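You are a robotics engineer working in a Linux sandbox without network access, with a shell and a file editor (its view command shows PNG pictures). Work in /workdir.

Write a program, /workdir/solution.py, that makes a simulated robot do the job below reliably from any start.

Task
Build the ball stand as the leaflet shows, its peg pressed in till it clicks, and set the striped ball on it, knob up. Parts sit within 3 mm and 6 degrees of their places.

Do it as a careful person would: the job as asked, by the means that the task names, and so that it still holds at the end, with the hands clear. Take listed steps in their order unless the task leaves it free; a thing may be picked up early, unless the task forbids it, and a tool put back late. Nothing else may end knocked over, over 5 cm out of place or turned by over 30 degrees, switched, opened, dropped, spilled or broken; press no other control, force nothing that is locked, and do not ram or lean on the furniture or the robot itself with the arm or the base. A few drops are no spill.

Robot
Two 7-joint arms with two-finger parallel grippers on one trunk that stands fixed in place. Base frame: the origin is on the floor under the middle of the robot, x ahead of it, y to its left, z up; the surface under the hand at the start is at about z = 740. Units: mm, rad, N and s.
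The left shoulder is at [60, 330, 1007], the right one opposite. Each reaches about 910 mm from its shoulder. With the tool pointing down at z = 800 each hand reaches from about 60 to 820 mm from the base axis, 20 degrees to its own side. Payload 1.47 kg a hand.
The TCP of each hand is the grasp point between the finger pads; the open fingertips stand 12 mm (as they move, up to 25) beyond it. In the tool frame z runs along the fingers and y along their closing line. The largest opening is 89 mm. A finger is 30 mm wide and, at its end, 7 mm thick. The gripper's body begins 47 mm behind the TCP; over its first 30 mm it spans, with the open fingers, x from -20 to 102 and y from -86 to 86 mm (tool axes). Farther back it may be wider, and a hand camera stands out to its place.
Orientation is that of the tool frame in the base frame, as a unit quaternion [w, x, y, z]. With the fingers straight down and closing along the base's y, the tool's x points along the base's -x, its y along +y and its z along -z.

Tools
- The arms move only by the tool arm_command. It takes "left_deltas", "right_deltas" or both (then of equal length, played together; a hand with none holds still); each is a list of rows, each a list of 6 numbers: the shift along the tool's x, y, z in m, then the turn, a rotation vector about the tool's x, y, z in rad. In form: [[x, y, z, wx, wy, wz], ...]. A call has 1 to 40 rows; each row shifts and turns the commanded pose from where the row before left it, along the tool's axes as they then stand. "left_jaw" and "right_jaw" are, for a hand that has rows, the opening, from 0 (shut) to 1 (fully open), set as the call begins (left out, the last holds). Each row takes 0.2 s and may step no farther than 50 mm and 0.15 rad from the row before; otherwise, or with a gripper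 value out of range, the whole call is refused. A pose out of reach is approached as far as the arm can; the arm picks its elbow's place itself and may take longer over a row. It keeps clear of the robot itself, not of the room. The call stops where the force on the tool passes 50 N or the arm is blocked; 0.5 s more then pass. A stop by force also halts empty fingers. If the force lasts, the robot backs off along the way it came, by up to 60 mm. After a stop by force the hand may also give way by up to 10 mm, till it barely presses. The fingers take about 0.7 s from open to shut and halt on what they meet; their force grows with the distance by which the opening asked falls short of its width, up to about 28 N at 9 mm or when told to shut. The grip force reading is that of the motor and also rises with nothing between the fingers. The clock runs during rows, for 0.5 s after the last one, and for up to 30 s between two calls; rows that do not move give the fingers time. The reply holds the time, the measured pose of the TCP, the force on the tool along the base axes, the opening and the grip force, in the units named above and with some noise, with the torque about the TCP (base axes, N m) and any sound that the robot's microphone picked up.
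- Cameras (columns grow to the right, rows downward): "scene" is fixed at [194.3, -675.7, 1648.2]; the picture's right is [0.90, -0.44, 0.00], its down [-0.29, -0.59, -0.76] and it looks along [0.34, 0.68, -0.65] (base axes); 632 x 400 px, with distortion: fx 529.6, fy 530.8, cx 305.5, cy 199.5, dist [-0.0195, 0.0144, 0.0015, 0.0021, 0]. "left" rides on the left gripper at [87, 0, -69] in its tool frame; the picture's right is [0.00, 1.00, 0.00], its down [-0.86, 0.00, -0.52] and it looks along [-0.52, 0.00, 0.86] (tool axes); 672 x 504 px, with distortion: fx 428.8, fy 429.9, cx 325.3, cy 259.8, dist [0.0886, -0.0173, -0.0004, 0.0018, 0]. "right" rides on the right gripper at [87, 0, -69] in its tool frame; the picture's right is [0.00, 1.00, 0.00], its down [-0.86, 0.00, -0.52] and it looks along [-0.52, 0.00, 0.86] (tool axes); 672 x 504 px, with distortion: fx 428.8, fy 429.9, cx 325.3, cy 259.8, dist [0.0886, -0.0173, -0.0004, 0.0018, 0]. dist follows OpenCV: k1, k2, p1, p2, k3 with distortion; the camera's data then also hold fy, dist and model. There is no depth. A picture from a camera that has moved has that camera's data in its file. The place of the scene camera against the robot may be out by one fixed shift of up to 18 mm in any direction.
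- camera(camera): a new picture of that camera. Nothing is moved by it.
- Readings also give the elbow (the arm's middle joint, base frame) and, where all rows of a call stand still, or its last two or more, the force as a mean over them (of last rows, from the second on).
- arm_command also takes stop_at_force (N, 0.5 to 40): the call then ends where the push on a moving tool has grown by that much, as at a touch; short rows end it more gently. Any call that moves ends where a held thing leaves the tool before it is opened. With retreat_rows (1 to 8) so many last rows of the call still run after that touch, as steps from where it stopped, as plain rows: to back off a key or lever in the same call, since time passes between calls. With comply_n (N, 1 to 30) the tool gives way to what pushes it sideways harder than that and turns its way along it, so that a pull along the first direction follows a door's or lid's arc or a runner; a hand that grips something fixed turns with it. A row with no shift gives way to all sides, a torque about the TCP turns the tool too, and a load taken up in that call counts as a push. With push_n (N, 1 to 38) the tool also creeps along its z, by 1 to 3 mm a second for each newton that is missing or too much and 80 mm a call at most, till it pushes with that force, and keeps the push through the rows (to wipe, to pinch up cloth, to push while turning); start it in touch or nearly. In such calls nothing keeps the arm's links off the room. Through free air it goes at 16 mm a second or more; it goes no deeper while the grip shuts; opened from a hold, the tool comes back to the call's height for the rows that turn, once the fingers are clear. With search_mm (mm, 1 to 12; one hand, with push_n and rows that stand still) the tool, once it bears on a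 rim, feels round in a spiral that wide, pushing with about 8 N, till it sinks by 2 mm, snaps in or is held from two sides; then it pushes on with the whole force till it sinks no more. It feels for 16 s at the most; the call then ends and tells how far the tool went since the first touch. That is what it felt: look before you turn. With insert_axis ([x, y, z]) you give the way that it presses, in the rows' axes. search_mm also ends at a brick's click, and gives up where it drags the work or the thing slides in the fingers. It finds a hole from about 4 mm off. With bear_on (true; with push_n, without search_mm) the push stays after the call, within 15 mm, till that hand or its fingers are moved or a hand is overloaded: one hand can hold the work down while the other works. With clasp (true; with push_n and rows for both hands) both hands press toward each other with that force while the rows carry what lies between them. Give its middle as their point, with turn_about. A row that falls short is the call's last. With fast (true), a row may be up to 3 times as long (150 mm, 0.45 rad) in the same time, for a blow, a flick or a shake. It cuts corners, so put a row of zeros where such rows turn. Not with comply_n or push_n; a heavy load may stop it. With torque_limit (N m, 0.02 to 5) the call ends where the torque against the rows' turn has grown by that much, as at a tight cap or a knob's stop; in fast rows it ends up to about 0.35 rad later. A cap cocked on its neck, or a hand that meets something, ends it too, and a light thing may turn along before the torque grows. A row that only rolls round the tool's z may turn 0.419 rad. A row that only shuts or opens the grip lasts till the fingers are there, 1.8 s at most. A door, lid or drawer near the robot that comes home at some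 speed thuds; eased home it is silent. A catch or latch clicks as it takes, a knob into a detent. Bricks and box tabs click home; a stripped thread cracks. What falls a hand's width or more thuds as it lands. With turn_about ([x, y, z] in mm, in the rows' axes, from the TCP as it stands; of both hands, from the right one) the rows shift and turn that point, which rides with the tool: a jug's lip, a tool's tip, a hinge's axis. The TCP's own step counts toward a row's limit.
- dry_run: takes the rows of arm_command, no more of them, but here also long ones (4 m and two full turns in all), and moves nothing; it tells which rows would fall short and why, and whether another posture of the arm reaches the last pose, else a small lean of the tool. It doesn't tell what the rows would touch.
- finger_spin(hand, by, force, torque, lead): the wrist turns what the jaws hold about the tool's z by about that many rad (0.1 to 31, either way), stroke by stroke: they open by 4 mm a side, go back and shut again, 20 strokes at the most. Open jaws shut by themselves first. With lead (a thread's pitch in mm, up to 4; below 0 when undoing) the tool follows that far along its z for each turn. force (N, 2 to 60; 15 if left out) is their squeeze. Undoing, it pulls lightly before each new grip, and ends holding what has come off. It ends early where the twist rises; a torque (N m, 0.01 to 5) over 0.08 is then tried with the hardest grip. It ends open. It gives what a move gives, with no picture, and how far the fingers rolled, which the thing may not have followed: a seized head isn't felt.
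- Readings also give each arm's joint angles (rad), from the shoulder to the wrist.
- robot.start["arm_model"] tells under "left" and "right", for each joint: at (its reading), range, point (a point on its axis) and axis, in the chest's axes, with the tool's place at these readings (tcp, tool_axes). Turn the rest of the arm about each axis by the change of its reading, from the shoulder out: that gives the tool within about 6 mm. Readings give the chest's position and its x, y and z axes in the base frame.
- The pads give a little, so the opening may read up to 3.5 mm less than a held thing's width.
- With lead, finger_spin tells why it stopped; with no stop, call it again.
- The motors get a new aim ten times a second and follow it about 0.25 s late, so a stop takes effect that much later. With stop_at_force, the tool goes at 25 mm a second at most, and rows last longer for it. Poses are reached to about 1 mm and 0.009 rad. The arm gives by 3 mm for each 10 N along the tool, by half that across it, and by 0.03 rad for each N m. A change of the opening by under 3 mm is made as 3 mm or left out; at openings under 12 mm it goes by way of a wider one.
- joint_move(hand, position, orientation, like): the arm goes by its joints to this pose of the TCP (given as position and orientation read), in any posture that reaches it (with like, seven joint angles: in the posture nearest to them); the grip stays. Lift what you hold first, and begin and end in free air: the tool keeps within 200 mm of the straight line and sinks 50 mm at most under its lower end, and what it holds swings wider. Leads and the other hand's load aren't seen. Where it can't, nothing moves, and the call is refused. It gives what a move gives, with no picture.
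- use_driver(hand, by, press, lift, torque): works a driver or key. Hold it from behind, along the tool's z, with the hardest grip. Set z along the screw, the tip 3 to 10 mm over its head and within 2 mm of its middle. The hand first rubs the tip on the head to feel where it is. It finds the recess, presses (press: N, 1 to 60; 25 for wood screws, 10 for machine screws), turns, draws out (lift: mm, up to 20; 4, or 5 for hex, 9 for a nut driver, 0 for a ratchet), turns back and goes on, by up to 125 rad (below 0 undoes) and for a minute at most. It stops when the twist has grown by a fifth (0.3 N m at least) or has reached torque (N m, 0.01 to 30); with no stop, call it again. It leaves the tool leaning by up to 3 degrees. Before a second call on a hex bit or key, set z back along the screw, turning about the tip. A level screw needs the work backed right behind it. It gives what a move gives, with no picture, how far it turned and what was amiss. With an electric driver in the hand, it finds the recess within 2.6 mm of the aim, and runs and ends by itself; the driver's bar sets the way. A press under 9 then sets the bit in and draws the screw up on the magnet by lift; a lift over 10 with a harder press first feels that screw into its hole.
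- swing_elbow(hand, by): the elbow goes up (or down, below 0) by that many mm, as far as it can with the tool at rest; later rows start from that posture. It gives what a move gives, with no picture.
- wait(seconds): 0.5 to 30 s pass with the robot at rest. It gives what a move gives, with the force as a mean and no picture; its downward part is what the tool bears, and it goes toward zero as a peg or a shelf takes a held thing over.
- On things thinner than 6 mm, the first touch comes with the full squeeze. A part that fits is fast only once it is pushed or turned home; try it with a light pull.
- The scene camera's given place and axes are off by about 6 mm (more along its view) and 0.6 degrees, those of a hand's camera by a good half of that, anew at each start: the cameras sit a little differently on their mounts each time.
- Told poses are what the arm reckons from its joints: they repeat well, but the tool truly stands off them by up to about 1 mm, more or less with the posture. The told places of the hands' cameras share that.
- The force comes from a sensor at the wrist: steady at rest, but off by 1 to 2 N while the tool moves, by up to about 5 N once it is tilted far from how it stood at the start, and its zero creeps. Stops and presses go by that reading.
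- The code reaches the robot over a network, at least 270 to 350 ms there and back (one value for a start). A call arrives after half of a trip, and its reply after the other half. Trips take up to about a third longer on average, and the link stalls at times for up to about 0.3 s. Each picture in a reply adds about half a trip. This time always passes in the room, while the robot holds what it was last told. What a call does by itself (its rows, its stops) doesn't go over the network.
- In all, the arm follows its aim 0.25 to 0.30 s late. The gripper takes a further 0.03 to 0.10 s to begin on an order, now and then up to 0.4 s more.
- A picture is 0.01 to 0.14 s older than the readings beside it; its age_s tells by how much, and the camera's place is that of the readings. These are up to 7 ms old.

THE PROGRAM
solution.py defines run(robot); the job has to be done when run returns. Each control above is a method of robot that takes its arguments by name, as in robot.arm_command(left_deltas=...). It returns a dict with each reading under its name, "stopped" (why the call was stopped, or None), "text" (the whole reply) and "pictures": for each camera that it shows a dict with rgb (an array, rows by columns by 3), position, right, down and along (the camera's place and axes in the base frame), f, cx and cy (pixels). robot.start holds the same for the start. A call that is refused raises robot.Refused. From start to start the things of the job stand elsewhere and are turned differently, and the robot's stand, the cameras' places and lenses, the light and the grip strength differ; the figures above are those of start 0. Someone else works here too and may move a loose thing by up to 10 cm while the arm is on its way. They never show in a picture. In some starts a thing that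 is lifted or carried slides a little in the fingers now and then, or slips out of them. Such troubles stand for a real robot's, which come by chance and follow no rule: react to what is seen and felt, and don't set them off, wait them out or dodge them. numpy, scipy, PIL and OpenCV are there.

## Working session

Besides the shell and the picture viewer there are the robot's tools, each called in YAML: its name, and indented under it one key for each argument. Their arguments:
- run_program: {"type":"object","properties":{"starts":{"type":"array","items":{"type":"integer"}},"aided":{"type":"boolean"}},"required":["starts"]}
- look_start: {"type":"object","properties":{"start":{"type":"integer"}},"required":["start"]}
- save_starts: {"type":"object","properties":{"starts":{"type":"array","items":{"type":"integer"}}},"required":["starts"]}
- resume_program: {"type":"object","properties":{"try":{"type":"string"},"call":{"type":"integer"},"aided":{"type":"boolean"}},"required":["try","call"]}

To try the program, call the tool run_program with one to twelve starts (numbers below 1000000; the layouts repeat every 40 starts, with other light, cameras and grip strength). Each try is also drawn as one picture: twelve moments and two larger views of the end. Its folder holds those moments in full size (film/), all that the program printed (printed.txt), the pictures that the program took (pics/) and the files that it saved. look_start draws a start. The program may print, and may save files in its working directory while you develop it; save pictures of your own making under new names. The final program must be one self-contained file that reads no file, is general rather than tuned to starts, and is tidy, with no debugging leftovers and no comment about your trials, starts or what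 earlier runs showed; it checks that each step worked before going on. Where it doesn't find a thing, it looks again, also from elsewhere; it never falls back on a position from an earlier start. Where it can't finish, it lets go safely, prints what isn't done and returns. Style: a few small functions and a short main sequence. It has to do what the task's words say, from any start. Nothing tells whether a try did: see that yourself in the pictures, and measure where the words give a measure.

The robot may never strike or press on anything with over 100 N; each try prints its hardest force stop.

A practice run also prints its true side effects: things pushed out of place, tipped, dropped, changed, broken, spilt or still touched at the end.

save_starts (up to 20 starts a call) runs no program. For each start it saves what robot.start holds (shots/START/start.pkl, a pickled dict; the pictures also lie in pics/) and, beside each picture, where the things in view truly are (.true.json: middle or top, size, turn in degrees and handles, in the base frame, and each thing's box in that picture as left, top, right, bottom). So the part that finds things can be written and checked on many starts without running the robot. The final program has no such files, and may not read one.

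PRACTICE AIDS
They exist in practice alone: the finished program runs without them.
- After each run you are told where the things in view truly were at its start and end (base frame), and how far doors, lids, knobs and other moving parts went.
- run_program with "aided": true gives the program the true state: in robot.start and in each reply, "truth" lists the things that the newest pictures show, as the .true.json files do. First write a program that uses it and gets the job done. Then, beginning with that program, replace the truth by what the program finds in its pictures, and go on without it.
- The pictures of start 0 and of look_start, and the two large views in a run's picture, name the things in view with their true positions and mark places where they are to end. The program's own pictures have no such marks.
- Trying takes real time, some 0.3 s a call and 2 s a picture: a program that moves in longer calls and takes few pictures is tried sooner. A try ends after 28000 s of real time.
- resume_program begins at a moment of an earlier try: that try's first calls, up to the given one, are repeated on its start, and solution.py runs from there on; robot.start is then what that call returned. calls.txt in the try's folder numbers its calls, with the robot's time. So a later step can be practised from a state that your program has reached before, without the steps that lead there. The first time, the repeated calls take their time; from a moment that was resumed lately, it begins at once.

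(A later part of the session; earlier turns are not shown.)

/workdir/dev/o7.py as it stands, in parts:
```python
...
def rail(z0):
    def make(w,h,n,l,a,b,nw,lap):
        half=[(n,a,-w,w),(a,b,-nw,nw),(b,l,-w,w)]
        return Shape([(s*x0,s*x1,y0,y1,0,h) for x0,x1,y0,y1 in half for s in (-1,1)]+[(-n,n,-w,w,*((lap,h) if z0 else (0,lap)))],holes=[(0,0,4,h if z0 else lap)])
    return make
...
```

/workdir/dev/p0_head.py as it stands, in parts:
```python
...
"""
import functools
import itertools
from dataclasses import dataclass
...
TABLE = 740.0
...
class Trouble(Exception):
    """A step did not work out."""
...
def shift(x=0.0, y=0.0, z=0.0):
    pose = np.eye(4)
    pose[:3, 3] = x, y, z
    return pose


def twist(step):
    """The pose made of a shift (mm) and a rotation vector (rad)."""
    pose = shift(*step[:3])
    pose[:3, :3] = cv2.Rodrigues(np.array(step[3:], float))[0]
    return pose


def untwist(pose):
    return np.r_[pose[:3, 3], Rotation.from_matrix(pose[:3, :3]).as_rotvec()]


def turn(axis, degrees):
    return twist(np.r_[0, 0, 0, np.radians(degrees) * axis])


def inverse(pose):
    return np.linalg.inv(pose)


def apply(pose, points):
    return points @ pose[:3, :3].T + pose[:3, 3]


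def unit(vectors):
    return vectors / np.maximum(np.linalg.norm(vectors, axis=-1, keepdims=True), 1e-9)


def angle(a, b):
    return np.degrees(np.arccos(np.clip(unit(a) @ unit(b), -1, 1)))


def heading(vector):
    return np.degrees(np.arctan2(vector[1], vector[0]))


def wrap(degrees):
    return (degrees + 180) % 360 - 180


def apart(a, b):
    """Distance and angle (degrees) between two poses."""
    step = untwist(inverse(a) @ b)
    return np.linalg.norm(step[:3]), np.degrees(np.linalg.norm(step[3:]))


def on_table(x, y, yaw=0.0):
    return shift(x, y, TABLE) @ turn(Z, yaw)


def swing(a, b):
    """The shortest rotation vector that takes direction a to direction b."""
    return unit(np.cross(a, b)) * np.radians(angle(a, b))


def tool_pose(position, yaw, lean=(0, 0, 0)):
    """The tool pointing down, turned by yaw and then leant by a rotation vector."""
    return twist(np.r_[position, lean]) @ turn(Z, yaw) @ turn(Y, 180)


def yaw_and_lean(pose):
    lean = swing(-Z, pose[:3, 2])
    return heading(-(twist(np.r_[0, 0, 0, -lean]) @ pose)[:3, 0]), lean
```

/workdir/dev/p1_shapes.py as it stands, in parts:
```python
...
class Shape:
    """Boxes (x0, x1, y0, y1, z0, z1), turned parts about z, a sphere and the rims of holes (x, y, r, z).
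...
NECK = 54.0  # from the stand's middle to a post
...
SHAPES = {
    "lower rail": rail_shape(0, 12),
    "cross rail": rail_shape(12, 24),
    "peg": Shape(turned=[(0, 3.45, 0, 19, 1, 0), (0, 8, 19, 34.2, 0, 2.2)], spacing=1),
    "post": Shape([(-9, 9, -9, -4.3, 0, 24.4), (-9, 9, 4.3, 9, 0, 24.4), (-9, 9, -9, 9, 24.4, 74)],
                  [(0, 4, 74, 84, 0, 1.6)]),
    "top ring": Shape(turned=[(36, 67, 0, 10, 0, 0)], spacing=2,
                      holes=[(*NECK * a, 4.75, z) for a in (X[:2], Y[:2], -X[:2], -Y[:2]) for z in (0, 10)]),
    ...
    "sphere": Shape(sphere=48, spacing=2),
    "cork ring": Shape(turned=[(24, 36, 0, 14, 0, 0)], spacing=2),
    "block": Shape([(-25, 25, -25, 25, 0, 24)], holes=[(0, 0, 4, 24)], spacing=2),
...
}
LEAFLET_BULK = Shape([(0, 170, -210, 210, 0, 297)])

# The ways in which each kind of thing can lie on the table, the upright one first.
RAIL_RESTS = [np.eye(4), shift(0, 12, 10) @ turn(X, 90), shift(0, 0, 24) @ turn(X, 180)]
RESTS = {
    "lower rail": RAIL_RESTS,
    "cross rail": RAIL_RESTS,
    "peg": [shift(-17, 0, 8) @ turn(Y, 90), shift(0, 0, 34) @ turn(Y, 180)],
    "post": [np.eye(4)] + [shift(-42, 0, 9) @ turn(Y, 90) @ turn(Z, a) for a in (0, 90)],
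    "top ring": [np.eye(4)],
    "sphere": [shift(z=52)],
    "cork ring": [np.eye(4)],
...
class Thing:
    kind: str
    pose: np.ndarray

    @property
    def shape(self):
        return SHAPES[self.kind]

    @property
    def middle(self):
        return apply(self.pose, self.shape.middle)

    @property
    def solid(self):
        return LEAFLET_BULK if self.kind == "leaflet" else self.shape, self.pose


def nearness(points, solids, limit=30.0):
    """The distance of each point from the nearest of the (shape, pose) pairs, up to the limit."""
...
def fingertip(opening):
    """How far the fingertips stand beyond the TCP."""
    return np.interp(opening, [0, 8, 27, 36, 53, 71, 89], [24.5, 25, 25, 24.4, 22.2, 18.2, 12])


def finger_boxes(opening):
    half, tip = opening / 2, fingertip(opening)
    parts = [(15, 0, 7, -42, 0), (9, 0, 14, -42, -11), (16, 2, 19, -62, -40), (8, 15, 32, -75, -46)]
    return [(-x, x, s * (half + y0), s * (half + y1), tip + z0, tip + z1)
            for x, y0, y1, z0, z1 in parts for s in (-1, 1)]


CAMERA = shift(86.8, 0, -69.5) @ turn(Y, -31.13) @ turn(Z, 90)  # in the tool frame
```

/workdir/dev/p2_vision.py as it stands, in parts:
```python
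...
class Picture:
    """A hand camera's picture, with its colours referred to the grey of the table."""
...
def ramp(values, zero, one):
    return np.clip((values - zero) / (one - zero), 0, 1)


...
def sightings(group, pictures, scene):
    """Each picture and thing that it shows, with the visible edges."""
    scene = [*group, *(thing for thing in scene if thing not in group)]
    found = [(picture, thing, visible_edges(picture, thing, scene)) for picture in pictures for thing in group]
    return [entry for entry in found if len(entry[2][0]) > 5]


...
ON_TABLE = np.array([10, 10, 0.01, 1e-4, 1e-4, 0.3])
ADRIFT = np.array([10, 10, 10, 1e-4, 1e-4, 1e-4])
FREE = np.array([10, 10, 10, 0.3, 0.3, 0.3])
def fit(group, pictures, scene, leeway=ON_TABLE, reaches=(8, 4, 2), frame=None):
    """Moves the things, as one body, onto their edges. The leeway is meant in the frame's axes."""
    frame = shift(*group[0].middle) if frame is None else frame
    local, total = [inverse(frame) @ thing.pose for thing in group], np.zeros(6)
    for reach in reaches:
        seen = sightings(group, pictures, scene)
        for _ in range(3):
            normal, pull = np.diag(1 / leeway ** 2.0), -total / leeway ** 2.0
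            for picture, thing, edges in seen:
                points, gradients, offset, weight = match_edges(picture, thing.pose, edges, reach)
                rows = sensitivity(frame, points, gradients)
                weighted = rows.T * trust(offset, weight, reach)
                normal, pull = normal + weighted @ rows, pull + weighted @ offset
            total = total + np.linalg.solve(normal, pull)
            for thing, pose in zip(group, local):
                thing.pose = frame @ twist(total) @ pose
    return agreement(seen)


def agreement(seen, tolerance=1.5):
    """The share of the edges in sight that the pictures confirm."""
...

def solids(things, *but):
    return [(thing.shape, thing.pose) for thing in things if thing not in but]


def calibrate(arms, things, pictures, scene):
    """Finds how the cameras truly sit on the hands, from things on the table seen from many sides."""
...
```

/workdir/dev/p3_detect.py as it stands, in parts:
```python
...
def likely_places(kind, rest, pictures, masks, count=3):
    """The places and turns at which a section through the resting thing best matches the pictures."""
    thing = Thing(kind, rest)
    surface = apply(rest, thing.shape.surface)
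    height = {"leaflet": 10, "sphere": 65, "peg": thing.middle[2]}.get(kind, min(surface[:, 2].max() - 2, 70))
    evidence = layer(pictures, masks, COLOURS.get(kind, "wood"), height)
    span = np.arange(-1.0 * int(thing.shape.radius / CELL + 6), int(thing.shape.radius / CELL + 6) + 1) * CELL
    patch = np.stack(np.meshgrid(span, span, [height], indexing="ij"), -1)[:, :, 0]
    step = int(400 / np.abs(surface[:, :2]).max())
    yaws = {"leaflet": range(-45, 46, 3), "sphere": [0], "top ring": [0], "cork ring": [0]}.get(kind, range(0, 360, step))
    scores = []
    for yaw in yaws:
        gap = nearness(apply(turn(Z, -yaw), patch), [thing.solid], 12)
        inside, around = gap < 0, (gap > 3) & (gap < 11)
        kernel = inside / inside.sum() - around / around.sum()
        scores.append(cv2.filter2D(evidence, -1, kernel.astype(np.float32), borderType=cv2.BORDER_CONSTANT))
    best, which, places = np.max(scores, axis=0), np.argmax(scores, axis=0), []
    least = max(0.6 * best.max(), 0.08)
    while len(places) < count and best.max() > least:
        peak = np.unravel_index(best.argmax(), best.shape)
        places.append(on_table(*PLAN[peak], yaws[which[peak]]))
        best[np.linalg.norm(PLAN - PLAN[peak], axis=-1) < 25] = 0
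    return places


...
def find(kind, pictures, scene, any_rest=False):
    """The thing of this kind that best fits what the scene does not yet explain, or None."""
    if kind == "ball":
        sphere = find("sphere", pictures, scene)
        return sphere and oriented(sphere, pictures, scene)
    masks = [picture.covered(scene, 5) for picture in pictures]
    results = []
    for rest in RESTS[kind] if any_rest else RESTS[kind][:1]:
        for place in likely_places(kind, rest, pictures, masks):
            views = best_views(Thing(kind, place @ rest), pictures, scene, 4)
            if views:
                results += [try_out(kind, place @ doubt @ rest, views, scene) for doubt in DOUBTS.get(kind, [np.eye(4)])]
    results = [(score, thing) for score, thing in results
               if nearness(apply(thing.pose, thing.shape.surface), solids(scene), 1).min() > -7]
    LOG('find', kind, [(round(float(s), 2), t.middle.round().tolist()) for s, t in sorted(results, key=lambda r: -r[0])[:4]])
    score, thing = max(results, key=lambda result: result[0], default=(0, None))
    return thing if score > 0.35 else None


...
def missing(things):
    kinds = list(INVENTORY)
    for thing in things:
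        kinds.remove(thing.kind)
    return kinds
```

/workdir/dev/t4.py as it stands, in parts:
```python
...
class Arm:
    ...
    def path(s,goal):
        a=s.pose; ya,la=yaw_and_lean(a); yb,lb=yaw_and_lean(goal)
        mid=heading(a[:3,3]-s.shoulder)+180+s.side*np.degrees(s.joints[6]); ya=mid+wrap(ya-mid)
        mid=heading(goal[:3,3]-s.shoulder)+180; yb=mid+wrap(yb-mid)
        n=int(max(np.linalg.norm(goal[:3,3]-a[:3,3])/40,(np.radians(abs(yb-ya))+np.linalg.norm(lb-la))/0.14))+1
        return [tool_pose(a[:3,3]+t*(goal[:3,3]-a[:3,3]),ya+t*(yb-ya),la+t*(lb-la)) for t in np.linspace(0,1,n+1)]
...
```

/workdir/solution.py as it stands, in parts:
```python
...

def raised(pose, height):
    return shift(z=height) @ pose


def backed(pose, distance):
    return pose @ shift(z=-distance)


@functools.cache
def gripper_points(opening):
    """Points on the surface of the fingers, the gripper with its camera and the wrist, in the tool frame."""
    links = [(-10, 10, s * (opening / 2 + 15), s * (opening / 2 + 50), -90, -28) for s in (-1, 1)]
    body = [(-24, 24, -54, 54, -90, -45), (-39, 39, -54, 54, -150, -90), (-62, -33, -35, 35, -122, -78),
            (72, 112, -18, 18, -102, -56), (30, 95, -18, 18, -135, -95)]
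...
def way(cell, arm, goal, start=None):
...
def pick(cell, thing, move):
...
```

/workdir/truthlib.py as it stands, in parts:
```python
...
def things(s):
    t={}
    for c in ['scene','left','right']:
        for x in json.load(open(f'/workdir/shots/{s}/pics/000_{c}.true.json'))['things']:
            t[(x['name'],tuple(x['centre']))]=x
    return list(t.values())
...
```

```bash
cd /workdir/dev; python - <<'EOF'
s=open('p0_head.py').read()
s=s.replace("import functools\n","import contextlib\nimport functools\n").rstrip('\n')+'\n'
s=s.replace('''def swing(a, b):''','''def raised(pose, height):
    return shift(z=height) @ pose


def backed(pose, distance):
    return pose @ shift(z=-distance)


def tilt(pose):
    return angle(pose[:3, 2], Z)


def swing(a, b):''')
open('p0_head.py','w').write(s)

s=open('p1_shapes.py').read()
s=s.replace('''    "sphere": [shift(z=52)],''','''    "ball": [shift(z=48), shift(z=48) @ turn(Y, 124)],
    "sphere": [shift(z=52)],''')
s=s.replace('''LEAFLET_BULK = Shape([(0, 170, -210, 210, 0, 297)])
''','''LEAFLET_BULK = Shape([(0, 170, -210, 210, 0, 297)])
ROUND = ("peg", "ball", "cork ring")
''')
s=s.replace('''    @property
    def solid(self):''','''    @property
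    def surface(self):
        return apply(self.pose, self.shape.surface)

    @property
    def solid(self):''')
open('p1_shapes.py','w').write(s)

s=open('p2_vision.py').read()
s=s.replace('''    local, total = [inverse(frame) @ thing.pose for thing in group], np.zeros(6)
''','''    local, total = [inverse(frame) @ thing.pose for thing in group], np.zeros(6)
    spin = np.r_[0, 0, 0, local[0][:3, 2]] * all(thing.kind in ROUND for thing in group)
    stiffness = np.diag(leeway ** -2.0) + 1e8 * np.outer(spin, spin)
''')
s=s.replace('''            normal, pull = np.diag(1 / leeway ** 2.0), -total / leeway ** 2.0
''','''            normal, pull = stiffness, -stiffness @ total
''')
s=s.replace('''ADRIFT = np''','''SLIDING = np.array([10, 10, 0.01, 1e-4, 1e-4, 1e-4])
CLOSE_UP = np.array([10, 10, 0.15, 1e-4, 1e-4, 0.3])
BETWEEN_PADS = np.array([10, 0.02, 10, 2e-4, 0.3, 2e-4])
ADRIFT = np''')
s=s.replace('''def solids(things, *but):''','''def adopt(thing, pose, pictures, scene, leeway, frame=None, least=1.5):
    """Fits the thing from another pose and keeps the result if it is clearly elsewhere and agrees clearly better.
    Returns the agreement."""
    trial, before = Thing(thing.kind, pose), agreement(sightings([thing], pictures, scene))
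    after = fit([trial], pictures, [other for other in scene if other is not thing], leeway, (12, 6, 3, 2), frame)
    LOG('adopt', thing.kind, float(before), float(after), float(np.linalg.norm(trial.surface - thing.surface, axis=1).max()), D(thing.pose, trial.pose))
    if after < before + 0.04 or np.linalg.norm(trial.surface - thing.surface, axis=1).max() < least:
        return before
    thing.pose = trial.pose
    return after


def solids(things, *but):''')
open('p2_vision.py','w').write(s)

s=open('p3_detect.py').read()
s=s.replace('''    surface = apply(rest, thing.shape.surface)
''','').replace("min(surface[:, 2]","min(thing.surface[:, 2]").replace("np.abs(surface[:, :2])","np.abs(thing.surface[:, :2])")
s=s.replace('''    results = [(score, thing) for score, thing in results
               if nearness(apply(thing.pose, thing.shape.surface), solids(scene), 1).min() > -7]
''','''    results = [(score, thing) for score, thing in results if nearness(thing.surface, solids(scene), 1).min() > -7]
''')
s+='''

def refit(thing, pictures, scene):
    """Fits a known thing anew, also at another height or tilt if need be. Returns the agreement."""
    score = fit([thing], pictures, scene, FREE if thing.kind == "ball" else ON_TABLE, (12, 6, 3, 2))
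    return score if thing.kind in ("ball", "leaflet") else adopt(thing, thing.pose, pictures, scene, FREE)


def settle_doubts(things, pictures):
    """Tells which way the posts' slots run and which rail has its notch up."""
    rails = [thing for thing in things if "rail" in thing.kind]
    for thing in things:
        if thing.kind == "post" or thing in rails:
            adopt(thing, thing.pose @ (RAIL_RESTS[2] if thing in rails else turn(Z, 90)), pictures, things, ON_TABLE)
    if len(rails) == 2 and all(tilt(rail.pose) > 170 for rail in rails):
        rails[0].pose, rails[1].pose = rails[1].pose @ RAIL_RESTS[2], rails[0].pose @ RAIL_RESTS[2]
'''
open('p3_detect.py','w').write(s)
EOF
cat > p4_arm.py <<'EOF'


# ---------------------------------------------------------------- arms

WIDEST = 88.8
GIVE = 0.3  # how far the arm gives for each newton
HOME_JOINTS = [-0.38, -0.25, 0, 2.2, 0, 1.2, -0.38]


class Arm:
    def __init__(self, robot, name):
        self.robot, self.name = robot, name
        self.side = 1 if name == "left" else -1
        self.shoulder = np.array([60, 330 * self.side, 1007.0])
        self.home = tool_pose([430, 480 * self.side, 1030], 180)
        self.mount = self.offset = self.lead = np.eye(4)
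        self.held = self.hold = None
        self.read(robot.start)

    def read(self, reply):
        self.reply = reply
        self.told = shift(*reply[self.name + "_position"])
        self.told[:3, :3] = Rotation.from_quat(np.roll(reply[self.name + "_orientation"], -1)).as_matrix()
        self.opening = reply[self.name + "_opening"]
        self.roll = np.degrees(reply[self.name + "_joint angles"][6])
        self.follow()
        if self.held and self.opening < 4:
            lost, self.held = self.held, None
            LOG('LOST', lost.kind, reply['text'])
            raise Trouble(f"the {lost.kind} slipped out of the fingers")
        return reply

    def follow(self):
        self.pose = self.told @ self.offset
        if self.held:
            self.held.pose = self.pose @ self.hold

    def look(self):
        """Takes a picture, and from now on reckons the tool's pose as the camera's data do."""
        data = self.read(self.robot.camera(camera=self.name))["pictures"][self.name]
        picture = Picture(data, self)
        KEEP(picture, data)
        self.offset = inverse(self.told) @ picture.tool
        self.follow()
        return picture

    def route(self, *goals):
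        """Poses a row apart through the goals. The wrist turns the way round that its joint allows."""
        def winding(pose, about):
            yaw, lean = yaw_and_lean(pose)
            middle = heading(pose[:3, 3] - self.shoulder) + 180 + about
            return np.r_[pose[:3, 3], middle + wrap(yaw - middle), lean]
        poses, last = [self.pose], winding(self.pose, 0.5 * self.side * self.roll)
        for goal in (winding(goal, 0) for goal in goals):
            step = goal - last
            count = int(max(np.linalg.norm(step[:3]) / 40, (np.radians(abs(step[3])) + np.linalg.norm(step[4:])) / 0.13))
            poses += [tool_pose(p[:3], p[3], p[4:]) for p in np.linspace(last, goal, count + 2)[1:]]
            last = goal
        return poses

    def play(self, poses, opening=None, **options):
        """Moves through the poses and settles. Returns why the move was cut short, or None."""
        rows = rows_through([self.pose @ self.lead, *poses, poses[-1]])
        if opening is not None:
            options[self.name + "_jaw"] = float(np.clip(opening / WIDEST, 0, 1))
        stopped, self.lead = None, np.eye(4)
        while rows and not stopped:
            stopped = self.read(self.robot.arm_command(**{self.name + "_deltas": rows[:40]}, **options))["stopped"]
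            rows = rows[40:]
        LOGCALL(self, poses[-1], opening, options)
        # The arm lands in small steps, so only a part of a small miss is made good by the next move.
        distance, degrees = apart(self.pose, poses[-1])
        kept = [0.6 * (distance < 2.5 and not stopped)] * 3 + [degrees < 0.7] * 3
        self.lead = twist(untwist(inverse(self.pose) @ poses[-1]) * kept)
        return stopped

    def go(self, *goals, **options):
        if self.play(self.route(*goals)[1:], **options):
            raise Trouble(f"the {self.name} hand was stopped on its way")

    def grip(self, opening):
        self.play([self.pose @ self.lead] * 4, opening)

    def lower_aim(self, distance):
        self.lead = np.eye(4)
        self.play([raised(self.pose, -d) for d in np.linspace(0, distance, int(abs(distance) / 4) + 2)[1:]])

    def bear_down(self, force, floor):
        """Sinks step by step until the tool bears on something with this force or is at the floor, then eases off.
        Returns the tool's height."""
        lag, sunk = 0, np.inf
        while sunk > 0.4 and self.pose[2, 3] > floor:
            before = self.pose[2, 3]
            self.lower_aim(GIVE * force - lag)
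            sunk = before - self.pose[2, 3]
            lag = GIVE * force - sunk
        height = self.pose[2, 3]
        self.lower_aim(-0.8 * lag)
        return height

    def reaches(self, *goals):
        poses = self.route(*goals)
        poses = poses[:-1:len(poses) // 38 + 1] + poses[-1:]
        reply = self.robot.dry_run(**{self.name + "_deltas": rows_through(poses)})
        if self.name + " hand would fall short" in reply: LOG('dry', reply['text'][:300])
        return self.name + " hand would fall short" not in reply

    def reset_posture(self):
        quaternion = np.roll(Rotation.from_matrix(self.home[:3, :3]).as_quat(), 1)
        with contextlib.suppress(self.robot.Refused):
            self.read(self.robot.joint_move(hand=self.name, position=self.home[:3, 3].tolist(),
                                            orientation=quaternion.tolist(), like=HOME_JOINTS))
            self.lead = np.eye(4)

    def strain(self, poses):
        """How awkward each of the tool poses is for this arm; infinite where it is out of reach."""
        along = poses[..., :3, 2]
        wrist = poses[..., :3, 3] - 247 * along - self.shoulder
        depth = np.sum(wrist * along, axis=-1)
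        across = np.linalg.norm(wrist - depth[..., None] * along, axis=-1)
        stretch = np.hypot(depth, across - 76)
        lean = np.degrees(np.arccos(np.clip(-along[..., 2], -1, 1)))
        camera = poses[..., :2, 0] + along[..., :2] * poses[..., 2:3, 0] / np.maximum(1 - along[..., 2:], 1e-6)
        outward = np.sum(camera * unit(poses[..., :2, 3] - self.shoulder[:2]), axis=-1)
        cost = (lean / 20) ** 2 + ramp(stretch, 560, 640) * 4 + ramp(outward, 0, -0.8) * 2
        return np.where((stretch < 640) & (stretch > 230) & (lean < 62) & (outward > -0.8), cost, np.inf)


def rows_through(poses):
    return [(untwist(inverse(a) @ b) * [1e-3, 1e-3, 1e-3, 1, 1, 1]).tolist() for a, b in zip(poses, poses[1:])]


@functools.cache
def gripper_points(opening):
    """Points on the surface of the fingers, the gripper with its camera and the wrist, in the tool frame."""
    links = [(-10, 10, s * (opening / 2 + 15), s * (opening / 2 + 50), -90, -28) for s in (-1, 1)]
    body = [(-24, 24, -54, 54, -90, -45), (-39, 39, -54, 54, -150, -90), (-62, -33, -35, 35, -122, -78),
            (72, 112, -18, 18, -102, -56), (30, 95, -18, 18, -135, -95)]
    bulk = Shape(links + body, [(40, 44, -200, -150, 0, 0), (116, 120, -300, -210, 0, 0)], spacing=2.2)
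    return np.r_[Shape(finger_boxes(opening), spacing=0.7).surface, bulk.surface]
EOF
cat > p5_plan.py <<'EOF'


# ---------------------------------------------------------------- grasps

@dataclass(eq=False)
class Grasp:
    pose: np.ndarray  # of the tool, in the thing's frame
    width: float
    cost: float
    seats: bool  # whether the part can be fitted to the stand in this grasp


# Where each kind can be pinched, the best first: a frame with y along the closing line, the width, how far the
# fingertips may pass that point, and a cost.
RAIL_PINCHES = [(shift(x, 0, 12) @ turn(X, a), width, 8, cost + a / 90) for x, cost in ((30, 0), (64, 3))
                for a, width in ((0, 20), (90, 24))]
PINCHES = {
    "lower rail": RAIL_PINCHES,
    "cross rail": RAIL_PINCHES,
    "peg": [(shift(z=28), 16, 7, 0)],
    "post": [(shift(z=62), 18, 12, 0), (shift(z=62) @ turn(Z, 90), 18, 12, 1)],
    "top ring": [(turn(Z, a) @ shift(0, 50, 5), 34.3, 3.5, cost) for a, cost in ((45, 0), (15, 3), (75, 3))],
    "ball": [(shift(z=63), 17.6, 10, 0)],
}
FOLDS = {"lower rail": 2, "cross rail": 2, "peg": 24, "post": 2, "top ring": 4, "ball": 24}
SLACK = 16  # how much wider than a thing the fingers are opened round it
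HOVER = 80  # how far the tool stands back for a look


def alike(kind, poses):
    """All the poses that look the same as the given ones."""
    return np.array([pose @ turn(Z, 360 * i / FOLDS[kind]) for pose in poses for i in range(FOLDS[kind])])


def shows_the_joint(kind, pose):
    """Whether the camera, in this grasp, sees where the part meets the stand."""
    slant = angle(pose[:3, 2], -Z)
    if kind == "peg":
        return 25 < slant < 45 and pose[2, 0] < 0
    return slant < 21 and (kind != "cross rail" or inverse(pose)[0, 3] > 0) or kind in ("lower rail", "ball")


@functools.cache
def grasps(kind):
    """The grasps at which the gripper itself stays clear of the thing."""
    found = []
    for frame, width, deepest, cost in PINCHES[kind]:
        points = gripper_points(round(width + 7))[::3]
        for pitch, flip, side, share in itertools.product(range(0, 360, 10), (0, 180), (0, -9, 9), (1, 0.7, 0.4)):
            pose = frame @ turn(Y, pitch) @ turn(Z, flip) @ shift(side, 0, share * deepest - fingertip(width))
            if nearness(apply(pose, points), [(SHAPES[kind], np.eye(4))], 3).min() > 1:
                seats = cost == 0 and shows_the_joint(kind, pose)
                found.append(Grasp(pose, width, cost + abs(side) / 6 + 4 * (1 - share), seats))
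    return found


def room(poses, points, obstacles, limit=15.0):
    """The least gap between the points, carried through the poses, and the obstacles."""
    gap = limit
    for pose in poses:
        gap = min(gap, nearness(apply(pose, points), obstacles, limit).min())
        if gap < 2:
            break
    return gap


def crowding(tool, opening, obstacles):
    """A cost for how narrowly the gripper gets to the pose and away; infinite if it does not."""
    points = gripper_points(round(opening))
    if apply(tool, points)[:, 2].min() < TABLE + 1.2:
        return np.inf
    gap = room([tool, *(move(tool, d) for d in (25, 50, HOVER) for move in (backed, raised))], points, obstacles)
    return np.inf if gap < 2 else 12 / gap - 0.8


def stations(arm, poses, choices):
    """The tool's pose and a first cost for each pose of a thing (rows) and each grasp (columns)."""
    tools = poses[:, None] @ np.array([grasp.pose for grasp in choices])
    tip = np.array([fingertip(grasp.width) for grasp in choices])
    half = np.array([grasp.width + SLACK for grasp in choices]) / 2 + 7
    up = tools[..., 2, :]
    lowest = up[..., 3] + tip * up[..., 2] - 15 * np.abs(up[..., 0]) - half * np.abs(up[..., 1])
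    return tools, np.where(lowest > TABLE + 1.2, arm.strain(tools), np.inf)


@dataclass(eq=False)
class Target:
    poses: list  # any of which will do
    base: list = ()  # the things that will carry the part, if not the table
    entry: float = 0  # how far above its place the part first meets them
    final: bool = False


@dataclass(eq=False)
class Move:
    thing: Thing
    target: Target
    arm: Arm
    grasp: Grasp
    pick: np.ndarray  # poses of the thing
    place: np.ndarray


def moves(arms, thing, target, obstacles):
    """Yields ways to take the thing to the target in one grasp, the best first.

    The costly check for collisions is made only for the candidate that is best so far.
    """
    choices = [grasp for grasp in grasps(thing.kind) if grasp.seats or not target.final]
    ends = alike(thing.kind, [thing.pose]), alike(thing.kind, target.poses)
    tables = [[np.concatenate(column, axis=1) for column in zip(*(stations(arm, poses, choices) for arm in arms))]
              for poses in ends]
    base = np.tile([grasp.cost for grasp in choices], len(arms))
    total = base + sum(cost.min(axis=0) for _, cost in tables)
    checked = set()
    while np.isfinite(total.min()) and len(checked) < 1500:
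        column = total.argmin()
        grasp, rows = choices[column % len(choices)], [cost[:, column].argmin() for _, cost in tables]
        end = next((end for end in (0, 1) if (end, rows[end], column) not in checked), None)
        if end is None:
            COST[0] = total[column]
            yield Move(thing, target, arms[column // len(choices)], grasp, ends[0][rows[0]], ends[1][rows[1]])
            base += 3 * (np.abs(total - total[column]) < 1.5)
            base[column] = np.inf
            total = base + sum(cost.min(axis=0) for _, cost in tables)
        else:
            tools, cost = tables[end]
            checked.add((end, rows[end], column))
            cost[rows[end], column] += crowding(tools[rows[end], column], grasp.width + SLACK, obstacles)
            total[column] = base[column] + sum(cost[:, column].min() for _, cost in tables)


def within_reach(move):
    start, end = move.pick @ move.grasp.pose, move.place @ move.grasp.pose
    return move.arm.reaches(raised(backed(start, HOVER), 40), start, raised(start, 100), raised(end, 100), end,
                            backed(end, HOVER))
EOF
cat > p6_job.py <<'EOF'


# ---------------------------------------------------------------- the work cell

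class Cell:
    """The two arms and what is known of the things on the table."""

    def __init__(self, robot):
        self.arms = [Arm(robot, name) for name in ("left", "right")]
        self.things = []
        self.calibrated = False

    def of(self, kind):
        return [thing for thing in self.things if thing.kind == kind]

    def obstacles(self, *but):
        return [thing.solid for thing in self.things if thing not in but]


def travel(cell, arm, goal, **options):
    """Goes up, across at a height that clears everything, and down to the goal."""
    points = gripper_points(round(max(arm.opening, 50)))[::4]
    if arm.held:
        points = np.r_[points, apply(arm.hold, arm.held.shape.surface)]
    for level in range(880, 1160, 20):
        ends = [raised(pose, max(level - pose[2, 3], 0)) for pose in (arm.pose, goal)]
        crossing = arm.route(*ends)[len(arm.route(ends[0])) - 1:]
        lowest = min(apply(pose, points)[:, 2].min() for pose in crossing)
        if lowest > TABLE + 130 and room(crossing, points, cell.obstacles(arm.held), 20) >= 20:
            break
    arm.go(*ends, goal, **options)


def park(cell, arm):
    if apart(arm.pose, arm.home)[0] > 5:
        travel(cell, arm, arm.home, opening=WIDEST)
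        arm.reset_posture()


# The left camera's places, with the tool's yaw and pitch; the right one's are their mirror images.
VIEWS = [((480, 340, 1140), 180, 31), ((720, 340, 1140), 180, 31), ((700, 220, 1140), 215, 40),
         ((720, 70, 1140), 180, 31), ((480, 70, 1140), 180, 31), ((400, 170, 1090), 20, 0),
         ((590, 30, 1050), 90, 0), ((620, 400, 1050), 270, 0)]


def photograph(cell, aside):
    pictures = []
    for arm in cell.arms:
        park(cell, arm)
    for arm in cell.arms:
        for (x, y, z), yaw, pitch in VIEWS:
            facing = turn(Z, yaw * arm.side) @ turn(Y, pitch + 180)
            eye = np.array([x - aside / 2, (y + aside) * arm.side, z])
            arm.go(shift(*(eye - apply(facing, CAMERA[:3, 3]))) @ facing)
            pictures.append(arm.look())
        park(cell, arm)
    return pictures


def recognise(cell, pictures):
    """Brings what is known of the things up to date with the pictures."""
    cell.things = [thing for thing in cell.things if thing.kind == "leaflet" or refit(thing, pictures, cell.things) > 0.55]
    found = []
    for kind in missing(cell.things):
        thing = find(kind, pictures, cell.things + found, any_rest=cell.calibrated)
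        found += [thing] if thing else []
    cell.things += found
    parts = [thing for thing in found if thing.kind not in ("ball", "leaflet")]
    if not cell.calibrated and len(parts) > 3:
        calibrate(cell.arms, parts, pictures, cell.things)
        cell.calibrated = True
        for arm in cell.arms: LOG('mount', untwist(arm.mount) * [1, 1, 1, 57.3, 57.3, 57.3])
    settle_doubts(found, pictures, cell.things)
    doubtful = [thing for thing in found if refit(thing, pictures, cell.things) < 0.5 and thing.kind != "leaflet"]
    cell.things = [thing for thing in cell.things if thing not in doubtful]
    for t in cell.things: LOG('THING', t.kind, P(t.pose), 'new' if t in found else '', VS(t))
    for p in pictures: SNAP(p, cell.things, 'survey', bool(missing(cell.things)) or len(_pics) > 20)


def survey(cell):
    """Looks over the whole table, and again from elsewhere if something is missing."""
    pictures = []
    for aside in (0, 60):
        pictures += photograph(cell, aside)
        recognise(cell, pictures)
        if not missing(cell.things):
            return
    lacking = [kind for kind in missing(cell.things) if kind in PINCHES]
    if lacking:
        raise Trouble("not found: " + ", ".join(lacking))


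# ---------------------------------------------------------------- the leaflet's steps

PEG_TRAVEL = 9  # from where the peg first sticks to its click
ENTRY = {"cross rail": 12, "peg": 10, "post": 24, "top ring": 10, "ball": 0}


def free_spots(cell, thing):
    """A few roomy places for the thing, within easy reach of both arms."""
    grid = np.stack(np.meshgrid(np.arange(380, 660, 10.0), np.arange(-330, 331, 10.0)), -1).reshape(-1, 2)
    gap = np.min([nearness(np.c_[grid, np.full(len(grid), TABLE + z)], cell.obstacles(thing), 200) for z in (5, 50)], axis=0)
    cost = np.maximum(thing.shape.radius + 70 - gap, 0) / 10 + np.linalg.norm(grid - [450, 0], axis=1) / 100
    for _ in range(3):
        spot = grid[cost.argmin()]
        cost[np.linalg.norm(grid - spot, axis=1) < 70] = np.inf
        yield spot


def ring_place(posts):
    pins = np.array([apply(post.pose, 74 * Z) for post in posts])
    spokes = (pins - pins.mean(axis=0)) @ [1, 1j, 0]
    return shift(*pins.mean(axis=0)) @ turn(Z, np.angle(np.sum(spokes ** 4), deg=True) / 4)


def nest(ring):
    """Where the upright ball sits in a ring."""
    bore, _, _, top, _, _ = ring.shape.turned[0]
    return shift(*apply(ring.pose, (top + np.sqrt(SHAPES["ball"].sphere ** 2 - bore ** 2)) * Z))


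def steps(cell):
    """The leaflet's steps after the first: the kind of part, its place and the things that carry it."""
    (lower,), (cross,), (ring,), posts = (cell.of(kind) for kind in ("lower rail", "cross rail", "top ring", "post"))
    return [("cross rail", lower.pose @ turn(Z, 90), [lower]),
            ("peg", raised(cross.pose, 5), [cross]),
            *(("post", rail.pose @ shift(side * NECK), [rail]) for rail in (lower, cross) for side in (1, -1)),
            ("top ring", ring_place(posts), posts),
            ("ball", nest(ring), [ring])]


def sits(thing, place, distance=2.5, degrees=4):
    fold = 360 / FOLDS[thing.kind]
    spin = 0 if thing.kind in ROUND else abs(wrap(heading((inverse(place) @ thing.pose)[:3, 0]) * 360 / fold)) * fold / 360
    point = thing.shape.middle * (thing.kind != "ball")
    return (np.linalg.norm(apply(thing.pose, point) - apply(place, point)) < distance
            and max(spin, angle(thing.pose[:3, 2], place[:3, 2])) < degrees)


def progress(cell):
    """The parts that sit in the stand, and the steps that are still to do."""
    stand, to_do = cell.of("lower rail"), []
    for kind, place, base in steps(cell):
        done = [part for part in cell.of(kind) if sits(part, place) and all(thing in stand for thing in base)]
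        stand, to_do = stand + done, to_do + [(kind, place, base)] * (not done)
    return stand, to_do


# ---------------------------------------------------------------- choosing the next move

def lying_on(cell, thing):
    """The loose parts that the thing would meet if it were lifted."""
    def meets(other):
        outside = thing.surface[nearness(thing.surface, [other.solid], 1) > -2]
        return nearness(outside + np.arange(6, 130, 8)[:, None, None] * Z, [other.solid], 1).min(initial=1) < -2
    return [other for other in cell.things if other.kind in PINCHES and other is not thing and meets(other)]


def stopovers(cell, thing):
    """Targets at which the thing can be let go for a while: for the ball a ring first, then the table."""
    if thing.kind == "ball":
        rings = [ring for ring in progress(cell)[0] if ring.kind == "top ring"] + cell.of("cork ring")
        for slant, ring in itertools.product(range(0, 81, 20), rings):
            yield Target([nest(ring) @ turn(Z, yaw) @ turn(Y, slant) for yaw in range(0, 360 if slant else 1, 30)], [ring])
    for rest, spot in itertools.product(RESTS[thing.kind], list(free_spots(cell, thing))):
        poses = [on_table(*spot, yaw) @ rest for yaw in range(0, 360, 45)]
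        yield Target([pose for pose in poses
                      if nearness(apply(pose, thing.shape.surface), cell.obstacles(thing)).min() > 8])


def narrowed(target, test):
    return Target([pose for pose in target.poses if test(pose)], target.base)


def options(cell, kind, target):
    """Things and targets that would further a step, the most direct first."""
    stand = progress(cell)[0] if kind != "lower rail" else []
    parts = [part for part in cell.of(kind) if part not in stand]
    intruders = [thing for thing in lying_on(cell, Thing(kind, target.poses[0])) if thing not in [*parts, *target.base]]
    intruders = [thing for thing in intruders if thing not in stand or thing.pose[2, 3] > TABLE + 30]
    free = [part for part in parts if not intruders and not lying_on(cell, part)]
    for part in free:
        yield part, target
    for part in free:
        def leads_on(pose):
            return any(moves(cell.arms, Thing(kind, pose), target, cell.obstacles(part)))
        for stopover in stopovers(cell, part):
            if stopover.poses and any(moves(cell.arms, part, stopover, cell.obstacles(part))):
                yield part, narrowed(stopover, leads_on)
    for part in free:
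        for stopover in stopovers(cell, part):
            yield part, narrowed(stopover, lambda pose: tilt(pose) < tilt(part.pose) - 20)
    neighbours = sorted((thing for thing in cell.things if thing.kind in PINCHES and thing not in stand + parts),
                        key=lambda thing: min(np.linalg.norm(thing.middle - part.middle) for part in parts))
    for thing in intruders + [load for part in parts for load in lying_on(cell, part)] + neighbours[:2]:
        for stopover in stopovers(cell, thing) if not lying_on(cell, thing) else []:
            yield thing, narrowed(stopover, lambda pose: np.linalg.norm((pose - thing.pose)[:3, 3]) > 50)


def plan(cell, kind, target):
    for thing, goal in options(cell, kind, target):
        for move in itertools.islice(moves(cell.arms, thing, goal, cell.obstacles(thing)), 6 if goal.poses else 0):
            LOGMOVE(move)
            if within_reach(move):
                return move
    raise Trouble(f"no way found to bring the {kind} to its place")


# ---------------------------------------------------------------- handling

NUDGES = [(0, 0), (0, 0), (0.9, 0), (-0.9, 0), (0, 0.7), (0, -0.7)]  # along the tool's x and y, try by try


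def track(cell, group, picture, leeway, reaches=(12, 6, 3, 2), least=0.3):
    """Follows things in a near picture, unless it shows too little of them."""
    before = [t.pose for t in group]; score = -1.0
    if sum(len(edges[0]) for _, _, edges in sightings(group, [picture], cell.things)) > 40:
        score = fit(group, [picture], cell.things, leeway, reaches)
        LOG('track', [t.kind for t in group], float(score), D(before[0], group[0].pose), VS(group[0]))
        if score < least:
            SNAP(picture, cell.things, 'not there')
            raise Trouble(f"the {group[0].kind} is not where it was")


def take(cell, move):
    arm, thing, grasp = move.arm, move.thing, move.grasp
    thing.pose, leeway = move.pick, FREE if thing.kind == "ball" else ON_TABLE
    travel(cell, arm, backed(thing.pose @ grasp.pose, HOVER), opening=grasp.width + SLACK)
    picture = arm.look()
    track(cell, [thing], picture, leeway, least=0.45)
    SNAP(picture, cell.things, 'hover')
    move.pick = thing.pose
    for distance in (45, 6, 0):
        arm.go(backed(thing.pose @ grasp.pose, distance), stop_at_force=8)
    picture = arm.look()
    track(cell, [thing], picture, leeway, (6, 3, 2))
    SNAP(picture, cell.things, 'before')
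    if apart(arm.pose, thing.pose @ grasp.pose)[0] > 4:
        raise Trouble(f"the fingers did not get round the {thing.kind}")
    arm.grip(0)
    if abs(arm.opening - grasp.width) > 3.5:
        raise Trouble(f"the fingers did not close on the {thing.kind}")
    picture = arm.look()
    miss = untwist(inverse(arm.pose) @ thing.pose @ grasp.pose)
    thing.pose = arm.pose @ twist(miss * [1, 0, 1, 0, 1, 0]) @ inverse(grasp.pose)
    track(cell, [thing], picture, leeway if thing.kind in ("ball", "top ring") else SLIDING, (6, 3, 2), 0)
    SNAP(picture, cell.things, 'gripped')
    arm.held, arm.hold = thing, inverse(arm.pose) @ thing.pose
    LOG('hold', untwist(arm.hold @ grasp.pose) * [1, 1, 1, 57.3, 57.3, 57.3])
    arm.go(raised(arm.pose, 30))


def take_aim(cell, move, least_slide):
    """Looks how the part sits in the fingers by now, and where the things are that will carry it."""
    arm, thing, base = move.arm, move.thing, move.target.base
    picture = arm.look()
    leeway = FREE if thing.kind == "top ring" else BETWEEN_PADS
    score = adopt(thing, thing.pose, [picture], cell.things, leeway, arm.pose @ shift(z=15), least_slide)
    arm.hold = inverse(arm.pose) @ thing.pose
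    LOG('held', float(score), VS(thing))
    if score < 0.35:
        SNAP(picture, cell.things, 'slid')
        raise Trouble(f"the {thing.kind} has slid in the fingers")
    if base:
        stand = [part for part in move.stand if part is not thing]
        track(cell, stand if base[0] in stand else base, picture, CLOSE_UP)
        track(cell, base, picture, ON_TABLE, (3, 2), 0)
    SNAP(picture, cell.things, 'aim')


def deliver(cell, move):
    """Carries the part to its target and lowers it until it is home, with new aim if it sticks."""
    arm, target = move.arm, move.target
    anchor = target.base[0] if target.base else Thing("table", np.eye(4))
    relative = inverse(anchor.pose) @ move.place

    def tool(height, nudge=(0, 0)):
        return raised(anchor.pose @ relative @ inverse(arm.hold), height) @ shift(*nudge)
    travel(cell, arm, tool(target.entry + 45))
    take_aim(cell, move, 1.5)
    for attempt, nudge in enumerate(NUDGES):
        arm.go(tool(target.entry + 10), stop_at_force=15)
        take_aim(cell, move, 0 if attempt else 1.5)
        for height in (6, 2.5):
            arm.go(tool(target.entry + height, nudge))
        left = arm.bear_down(12 if target.entry else 6, tool(-3)[2, 3]) - tool(0)[2, 3]
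        LOG('SEAT', move.thing.kind, attempt, float(left), D(tool(0), arm.pose))
        if abs(left) < 2.2:
            return
        arm.go(raised(arm.pose, target.entry + 8 - left))
    raise Trouble(f"the {move.thing.kind} does not go into its place")


def put_back(cell, move):
    arm = move.arm
    with contextlib.suppress(Trouble):
        travel(cell, arm, raised(move.pick @ inverse(arm.hold), 25))
    if arm.held:
        arm.play(arm.route(raised(arm.pose, TABLE - 2 - move.thing.surface[:, 2].min()))[1:], stop_at_force=4)


def release(move):
    move.arm.held = None
    move.arm.grip(move.grasp.width + SLACK)
    move.arm.go(backed(move.arm.pose, HOVER))


def transfer(cell, move):
    """Takes a thing to its target and sees that it stays there. After a setback, the hand is left empty."""
    move.stand = progress(cell)[0]
    try:
        take(cell, move)
        deliver(cell, move)
    except Trouble as e:
        LOG('TROUBLE', e)
        move.grasp.cost += 1
        if move.arm.held:
            put_back(cell, move)
        raise
    finally:
        release(move)
    picture, thing, left_at = move.arm.look(), move.thing, move.thing.pose
    if move.target.base and move.target.base[0] in move.stand:
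        track(cell, [*move.stand, thing][:len(move.stand) + (thing not in move.stand)], picture, CLOSE_UP)
    score = refit(thing, [picture], cell.things)
    LOG('RESULT', thing.kind, float(score), D(left_at, thing.pose), VS(thing))
    SNAP(picture, cell.things, 'after')
    if score < 0.4 or not sits(thing, left_at, 5, 10):
        raise Trouble(f"the {thing.kind} did not stay where it was put")
    park(cell, move.arm)


def press_peg(cell, peg, cross):
    """Presses the peg home with the shut fingers."""
    def tool(yaw, height):
        return tool_pose(apply(cross.pose, (5 + peg.shape.high[2] + fingertip(0) + height) * Z), yaw)
    arm, yaw = min(itertools.product(cell.arms, range(0, 360, 30)), key=lambda way:
                   way[0].strain(tool(way[1], 0)) + crowding(tool(way[1], 0), 0, cell.obstacles(peg)))
    travel(cell, arm, tool(yaw, 60), opening=0)
    picture = arm.look()
    track(cell, [cross, *cell.of("lower rail"), peg], picture, CLOSE_UP)
    for height in (30, 18):
        arm.go(tool(yaw, height), stop_at_force=15)
    left = arm.bear_down(32, tool(yaw, -3)[2, 3]) - tool(yaw, 0)[2, 3]
    LOG('PRESS', float(left))
    peg.pose = raised(cross.pose, 5 + left * (abs(left) > 1.5))
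    arm.go(raised(arm.pose, 60))
    picture = arm.look()
    track(cell, [cross, *cell.of("lower rail"), peg], picture, CLOSE_UP)
    SNAP(picture, cell.things, 'pressed')
    park(cell, arm)
    if abs(left) > 1.5:
        raise Trouble("the peg did not click home")


# ---------------------------------------------------------------- the job

def lay_lower_rail(cell):
    """Moves the lower rail to a roomy site, unless it lies there or the stand is begun."""
    (lower,) = cell.of("lower rail")
    for _ in range(6):
        site = next(free_spots(cell, lower))
        if tilt(lower.pose) < 4 and (np.linalg.norm(lower.pose[:2, 3] - site) < 25 or len(progress(cell)[0]) > 1):
            return
        transfer(cell, plan(cell, "lower rail", Target([on_table(*site, yaw) for yaw in (45, -45)], final=True)))
    raise Trouble("the lower rail is not in place")


def build(cell):
    """Does the first step that is not done, until none is left."""
    lay_lower_rail(cell)
    for _ in range(25):
        to_do = progress(cell)[1]
        if not to_do:
            return
        kind, place, base = to_do[0]
        if kind == "peg":
            place = raised(place, PEG_TRAVEL)
        if kind == "peg" and sits(cell.of("peg")[0], place, PEG_TRAVEL, 15):
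            press_peg(cell, cell.of("peg")[0], base[0])
        else:
            transfer(cell, plan(cell, kind, Target([place], base, ENTRY[kind], final=True)))


def run(robot):
    cell, problem = Cell(robot), None
    for _ in range(10):
        try:
            survey(cell)
            if not progress(cell)[1]:
                print("The stand is built and the ball sits on it.")
                return
            build(cell)
            problem = "the last check is still to be made"
        except (Trouble, robot.Refused) as trouble:
            problem = trouble
            LOG('TROUBLE', trouble)
            print(f"Setback: {trouble}.")
    with contextlib.suppress(Trouble, robot.Refused):
        for arm in cell.arms:
            park(cell, arm)
    print(f"Not finished: {problem}.")
EOF
python - <<'EOF'
s=open('/workdir/dev/p3_detect.py').read()
s=s.replace("def settle_doubts(things, pictures):","def settle_doubts(things, pictures, scene):").replace("turn(Z, 90)), pictures, things, ON_TABLE)","turn(Z, 90)), pictures, scene, ON_TABLE)")
open('/workdir/dev/p3_detect.py','w').write(s)
EOF
cat > dbg.py <<'EOF'


import pickle, time as _time
np.set_printoptions(suppress=True, precision=2, linewidth=200)
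_log = open('log.txt', 'w'); _pics = []; _t0 = _time.time(); _truth = [None]; COST = [0]
KIND={'lower rail':'lower rail','cross rail':'cross rail','slotted post':'post','top ring':'top ring','peg block':'block','cork ring':'cork ring','locking peg':'peg','striped ball':'ball','leaflet':'leaflet'}
def LOG(*a):
    print('%4d' % (_time.time() - _t0), *[round(x, 2) if isinstance(x, float) else x for x in a], file=_log, flush=True)
_recent = []
def KEEP(picture, data):
    picture.index = len(_pics); _pics.append(1)
    d = dict(data); d.update(hand=picture.arm.name, opening=picture.arm.opening)
    d['rgb'] = cv2.imencode('.png', data['rgb'][..., ::-1])[1]
    picture.data = d
    LOG('picture', picture.index)
    _recent.append(picture.arm.reply.get('truth') or [])
def SNAP(picture, things, tag='', keep=True):
    d = dict(picture.data); d.update(mount=picture.arm.mount, things=[(t.kind, t.pose.copy()) for t in things], tag=tag)
    if not keep: d['rgb'] = cv2.imencode('.jpg', cv2.imdecode(d['rgb'], 1), [cv2.IMWRITE_JPEG_QUALITY, 97])[1]
    with open('snaps.pkl', 'ab') as f: pickle.dump((picture.index, d), f)
def LOGCALL(arm, goal, opening, options):
    r = arm.reply; n = arm.name
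    extra = [l for l in r['text'].split('\n') if not l.startswith(('left_', 'right_', 'time_s', 'chest', 'stopped', 'left joints', 'right joints'))]
    LOG('  call', n[0], r['time_s'], arm.pose[:3, 3].round(1), 'err', (untwist(inverse(goal) @ arm.pose) * [1, 1, 1, 57.3, 57.3, 57.3]).round(1), 'F', r[n + '_wrist_force'], 'open', r[n + '_opening'], r[n + '_grip_force'],
        ' '.join(str(v) for k, v in options.items() if 'jaw' not in k), (r['stopped'] or '').replace('the force on the tool changed by as much as was asked', 'touch').split('; the commanded')[0][:200], [e[:200] for e in extra] or '')
def P(pose):
    return '%s yaw %.1f tilt %.1f' % (pose[:3, 3].round(2), heading(pose[:3, 0]), angle(pose[:3, 2], Z))
def D(a, b):
    return untwist(inverse(a) @ b) * [1, 1, 1, 57.3, 57.3, 57.3]
def LOGMOVE(m):
    a, b = m.pick @ m.grasp.pose, m.place @ m.grasp.pose
    LOG('MOVE', m.thing.kind, m.arm.name, 'final' if m.target.final else 'stop', 'cost %.1f' % COST[0], m.pick[:3, 3].round(), 'tilt %.0f lean %.0f ->' % (tilt(m.pick), 180 - tilt(a)), m.place[:3, 3].round(), 'tilt %.0f lean %.0f' % (tilt(m.place), 180 - tilt(b)))
def VS(thing):
    for T in _recent[:-17:-1]:
        c = [x for x in T if KIND.get(x['name']) == thing.kind]
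        if c:
            x = min(c, key=lambda x: np.linalg.norm(thing.middle - x['centre']))
            if thing.kind == 'post' and np.linalg.norm(thing.middle - x['centre']) > 25: continue
            e = (heading(thing.pose[:3, 0]) - x['yaw'] + 45) % 90 - 45
            return '| vs truth %s yaw %.1f tilt %.1f/%.1f' % ((thing.middle - x['centre']).round(1), e, tilt(thing.pose), x['tilt'])
    return ''
EOF
cat > mk.sh <<'EOF'
cd /workdir/dev; cat p0_head.py dbg.py p1_shapes.py p2_vision.py p3_detect.py p4_arm.py p5_plan.py p6_job.py > ${1:-/workdir/solution.py}
EOF
cat > sim.py <<'EOF'
# planning only, on the true layouts
import sys,os,pickle,glob,time
os.chdir('/workdir/v'); os.system('sh /workdir/dev/mk.sh /workdir/v/sol.py'); exec(compile(open('/workdir/v/sol.py').read(),'/workdir/v/sol.py','exec'))
sys.path.insert(0,'/workdir'); import truthlib
def layout(s):
    out=[]; T=truthlib.things(s)
    for t in T:
        k=KIND.get(t['name'])
        if k is None or any(o.kind==k and np.linalg.norm(o.c-t['centre'])<3 for o in out): continue
        th=Thing(k,on_table(*t['centre'][:2],t['yaw'])@RESTS[k][0]); th.c=np.array(t['centre'])
        if k=='leaflet':
            if abs(t['centre'][1])>450: continue
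            th.pose=on_table(*t['centre'][:2],t['yaw']+90)@shift(-96)@RESTS[k][0]
        if k=='ball':
            if '-b' in sys.argv: print(s,t)
            th.pose=shift(*t['centre'])@turn(Z,BALLYAW.get(s,t['yaw']))@turn(Y,t['tilt'])@shift(z=-13)
        out.append(th)
    return out
BALLYAW={}
class R:
    Refused=KeyError
    def __init__(s,n): s.start=truthlib.start(n)
Arm.reaches=lambda *a:True
def transfer(cell,m):
    a,b=m.pick@m.grasp.pose,m.place@m.grasp.pose
    m.thing.pose=m.place
    out.append('%s%s%s%.0f'%({'lower rail':'L','cross rail':'C','peg':'g','post':'p','top ring':'R','ball':'B'}[m.thing.kind],m.arm.name[0],'' if m.target.final else '~',COST[0])+('(%d>%d)'%(round(tilt(m.pick)),round(tilt(m.place))) if m.thing.kind=='ball' else ''))
def press_peg(cell,peg,cross): peg.pose=raised(cross.pose,5)
if __name__=='__main__':
  for s in [int(a) for a in sys.argv[1:] if a[0]!='-']:
    t0=time.time(); cell=Cell(R(s)); cell.things=layout(s); out=[]; miss=missing(cell.things)
    if any(k in PINCHES for k in miss): print(s,'no truth for',miss); continue
    try: build(cell); r='ok' if not progress(cell)[1] else 'LOOP'
    except Trouble as e: r='FAIL %s'%e
    print(s,r,miss or '','%.0fs'%(time.time()-t0),cell.of('lower rail')[0].pose[:2,3].round(),' '.join(out),flush=True)
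EOF
python sim.py -b 3 13 2 9 34
```

```text
3 {'name': 'striped ball', 'centre': [410.0, -238.0, 801.0], 'size': [96.0, 96.0, 122.0], 'yaw': -162.0, 'tilt': 0, 'foot_top_z': [740.0, 862.0], 'box': [61, 2, 244, 185]}
3 ok  11s [410. -10.] Ll0 Cl2 gr~4 gr18 pl1 pl0 pl0 pl0 Rr0 Br0(0>0)
13 {'name': 'striped ball', 'centre': [828.0, -418.0, 781.0], 'size': [96.0, 96.0, 122.0], 'yaw': 161.0, 'tilt': 124, 'foot_top_z': [692.0, 869.0], 'box': [132, 425, 194, 518]}
13 ok ['leaflet'] 2s [410. -10.] Lr1 Cl2 gr21 pl0 pl0 pl2 pl0 Rr9 Br~12(124>60) Bl4(60>0)
2 {'name': 'striped ball', 'centre': [809.0, -183.0, 799.0], 'size': [96.0, 96.0, 122.0], 'yaw': -52.0, 'tilt': 32, 'foot_top_z': [715.0, 883.0], 'box': [378, 404, 499, 524]}
2 ok ['leaflet'] 1s [400. 120.] Ll0 Cr2 gr18 pl0 pl0 pl0 pl0 Br~10(32>0) Rr8 Br0(0>0)
9 {'name': 'striped ball', 'centre': [645.0, -191.0, 783.0], 'size': [96.0, 96.0, 122.0], 'yaw': -33.0, 'tilt': 111, 'foot_top_z': [709.0, 857.0], 'box': [244, 340, 369, 457]}
9 ok ['leaflet'] 4s [430.  10.] Ll0 Cl3 gl~2 gr19 pl0 pl0 pl0 pl1 Rr3 Br~18(111>20) Bl0(20>0)
34 {'name': 'striped ball', 'centre': [580.0, -121.0, 785.0], 'size': [96.0, 96.0, 122.0], 'yaw': -153.0, 'tilt': 103, 'foot_top_z': [709.0, 861.0], 'box': [400, 248, 507, 342]}
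34 ok ['leaflet'] 2s [380. 220.] Br~15(103>0) Lr0 Cr5 gl16 pr3 pl0 pl2 pl1 Rl0 Br1(0>0)
```

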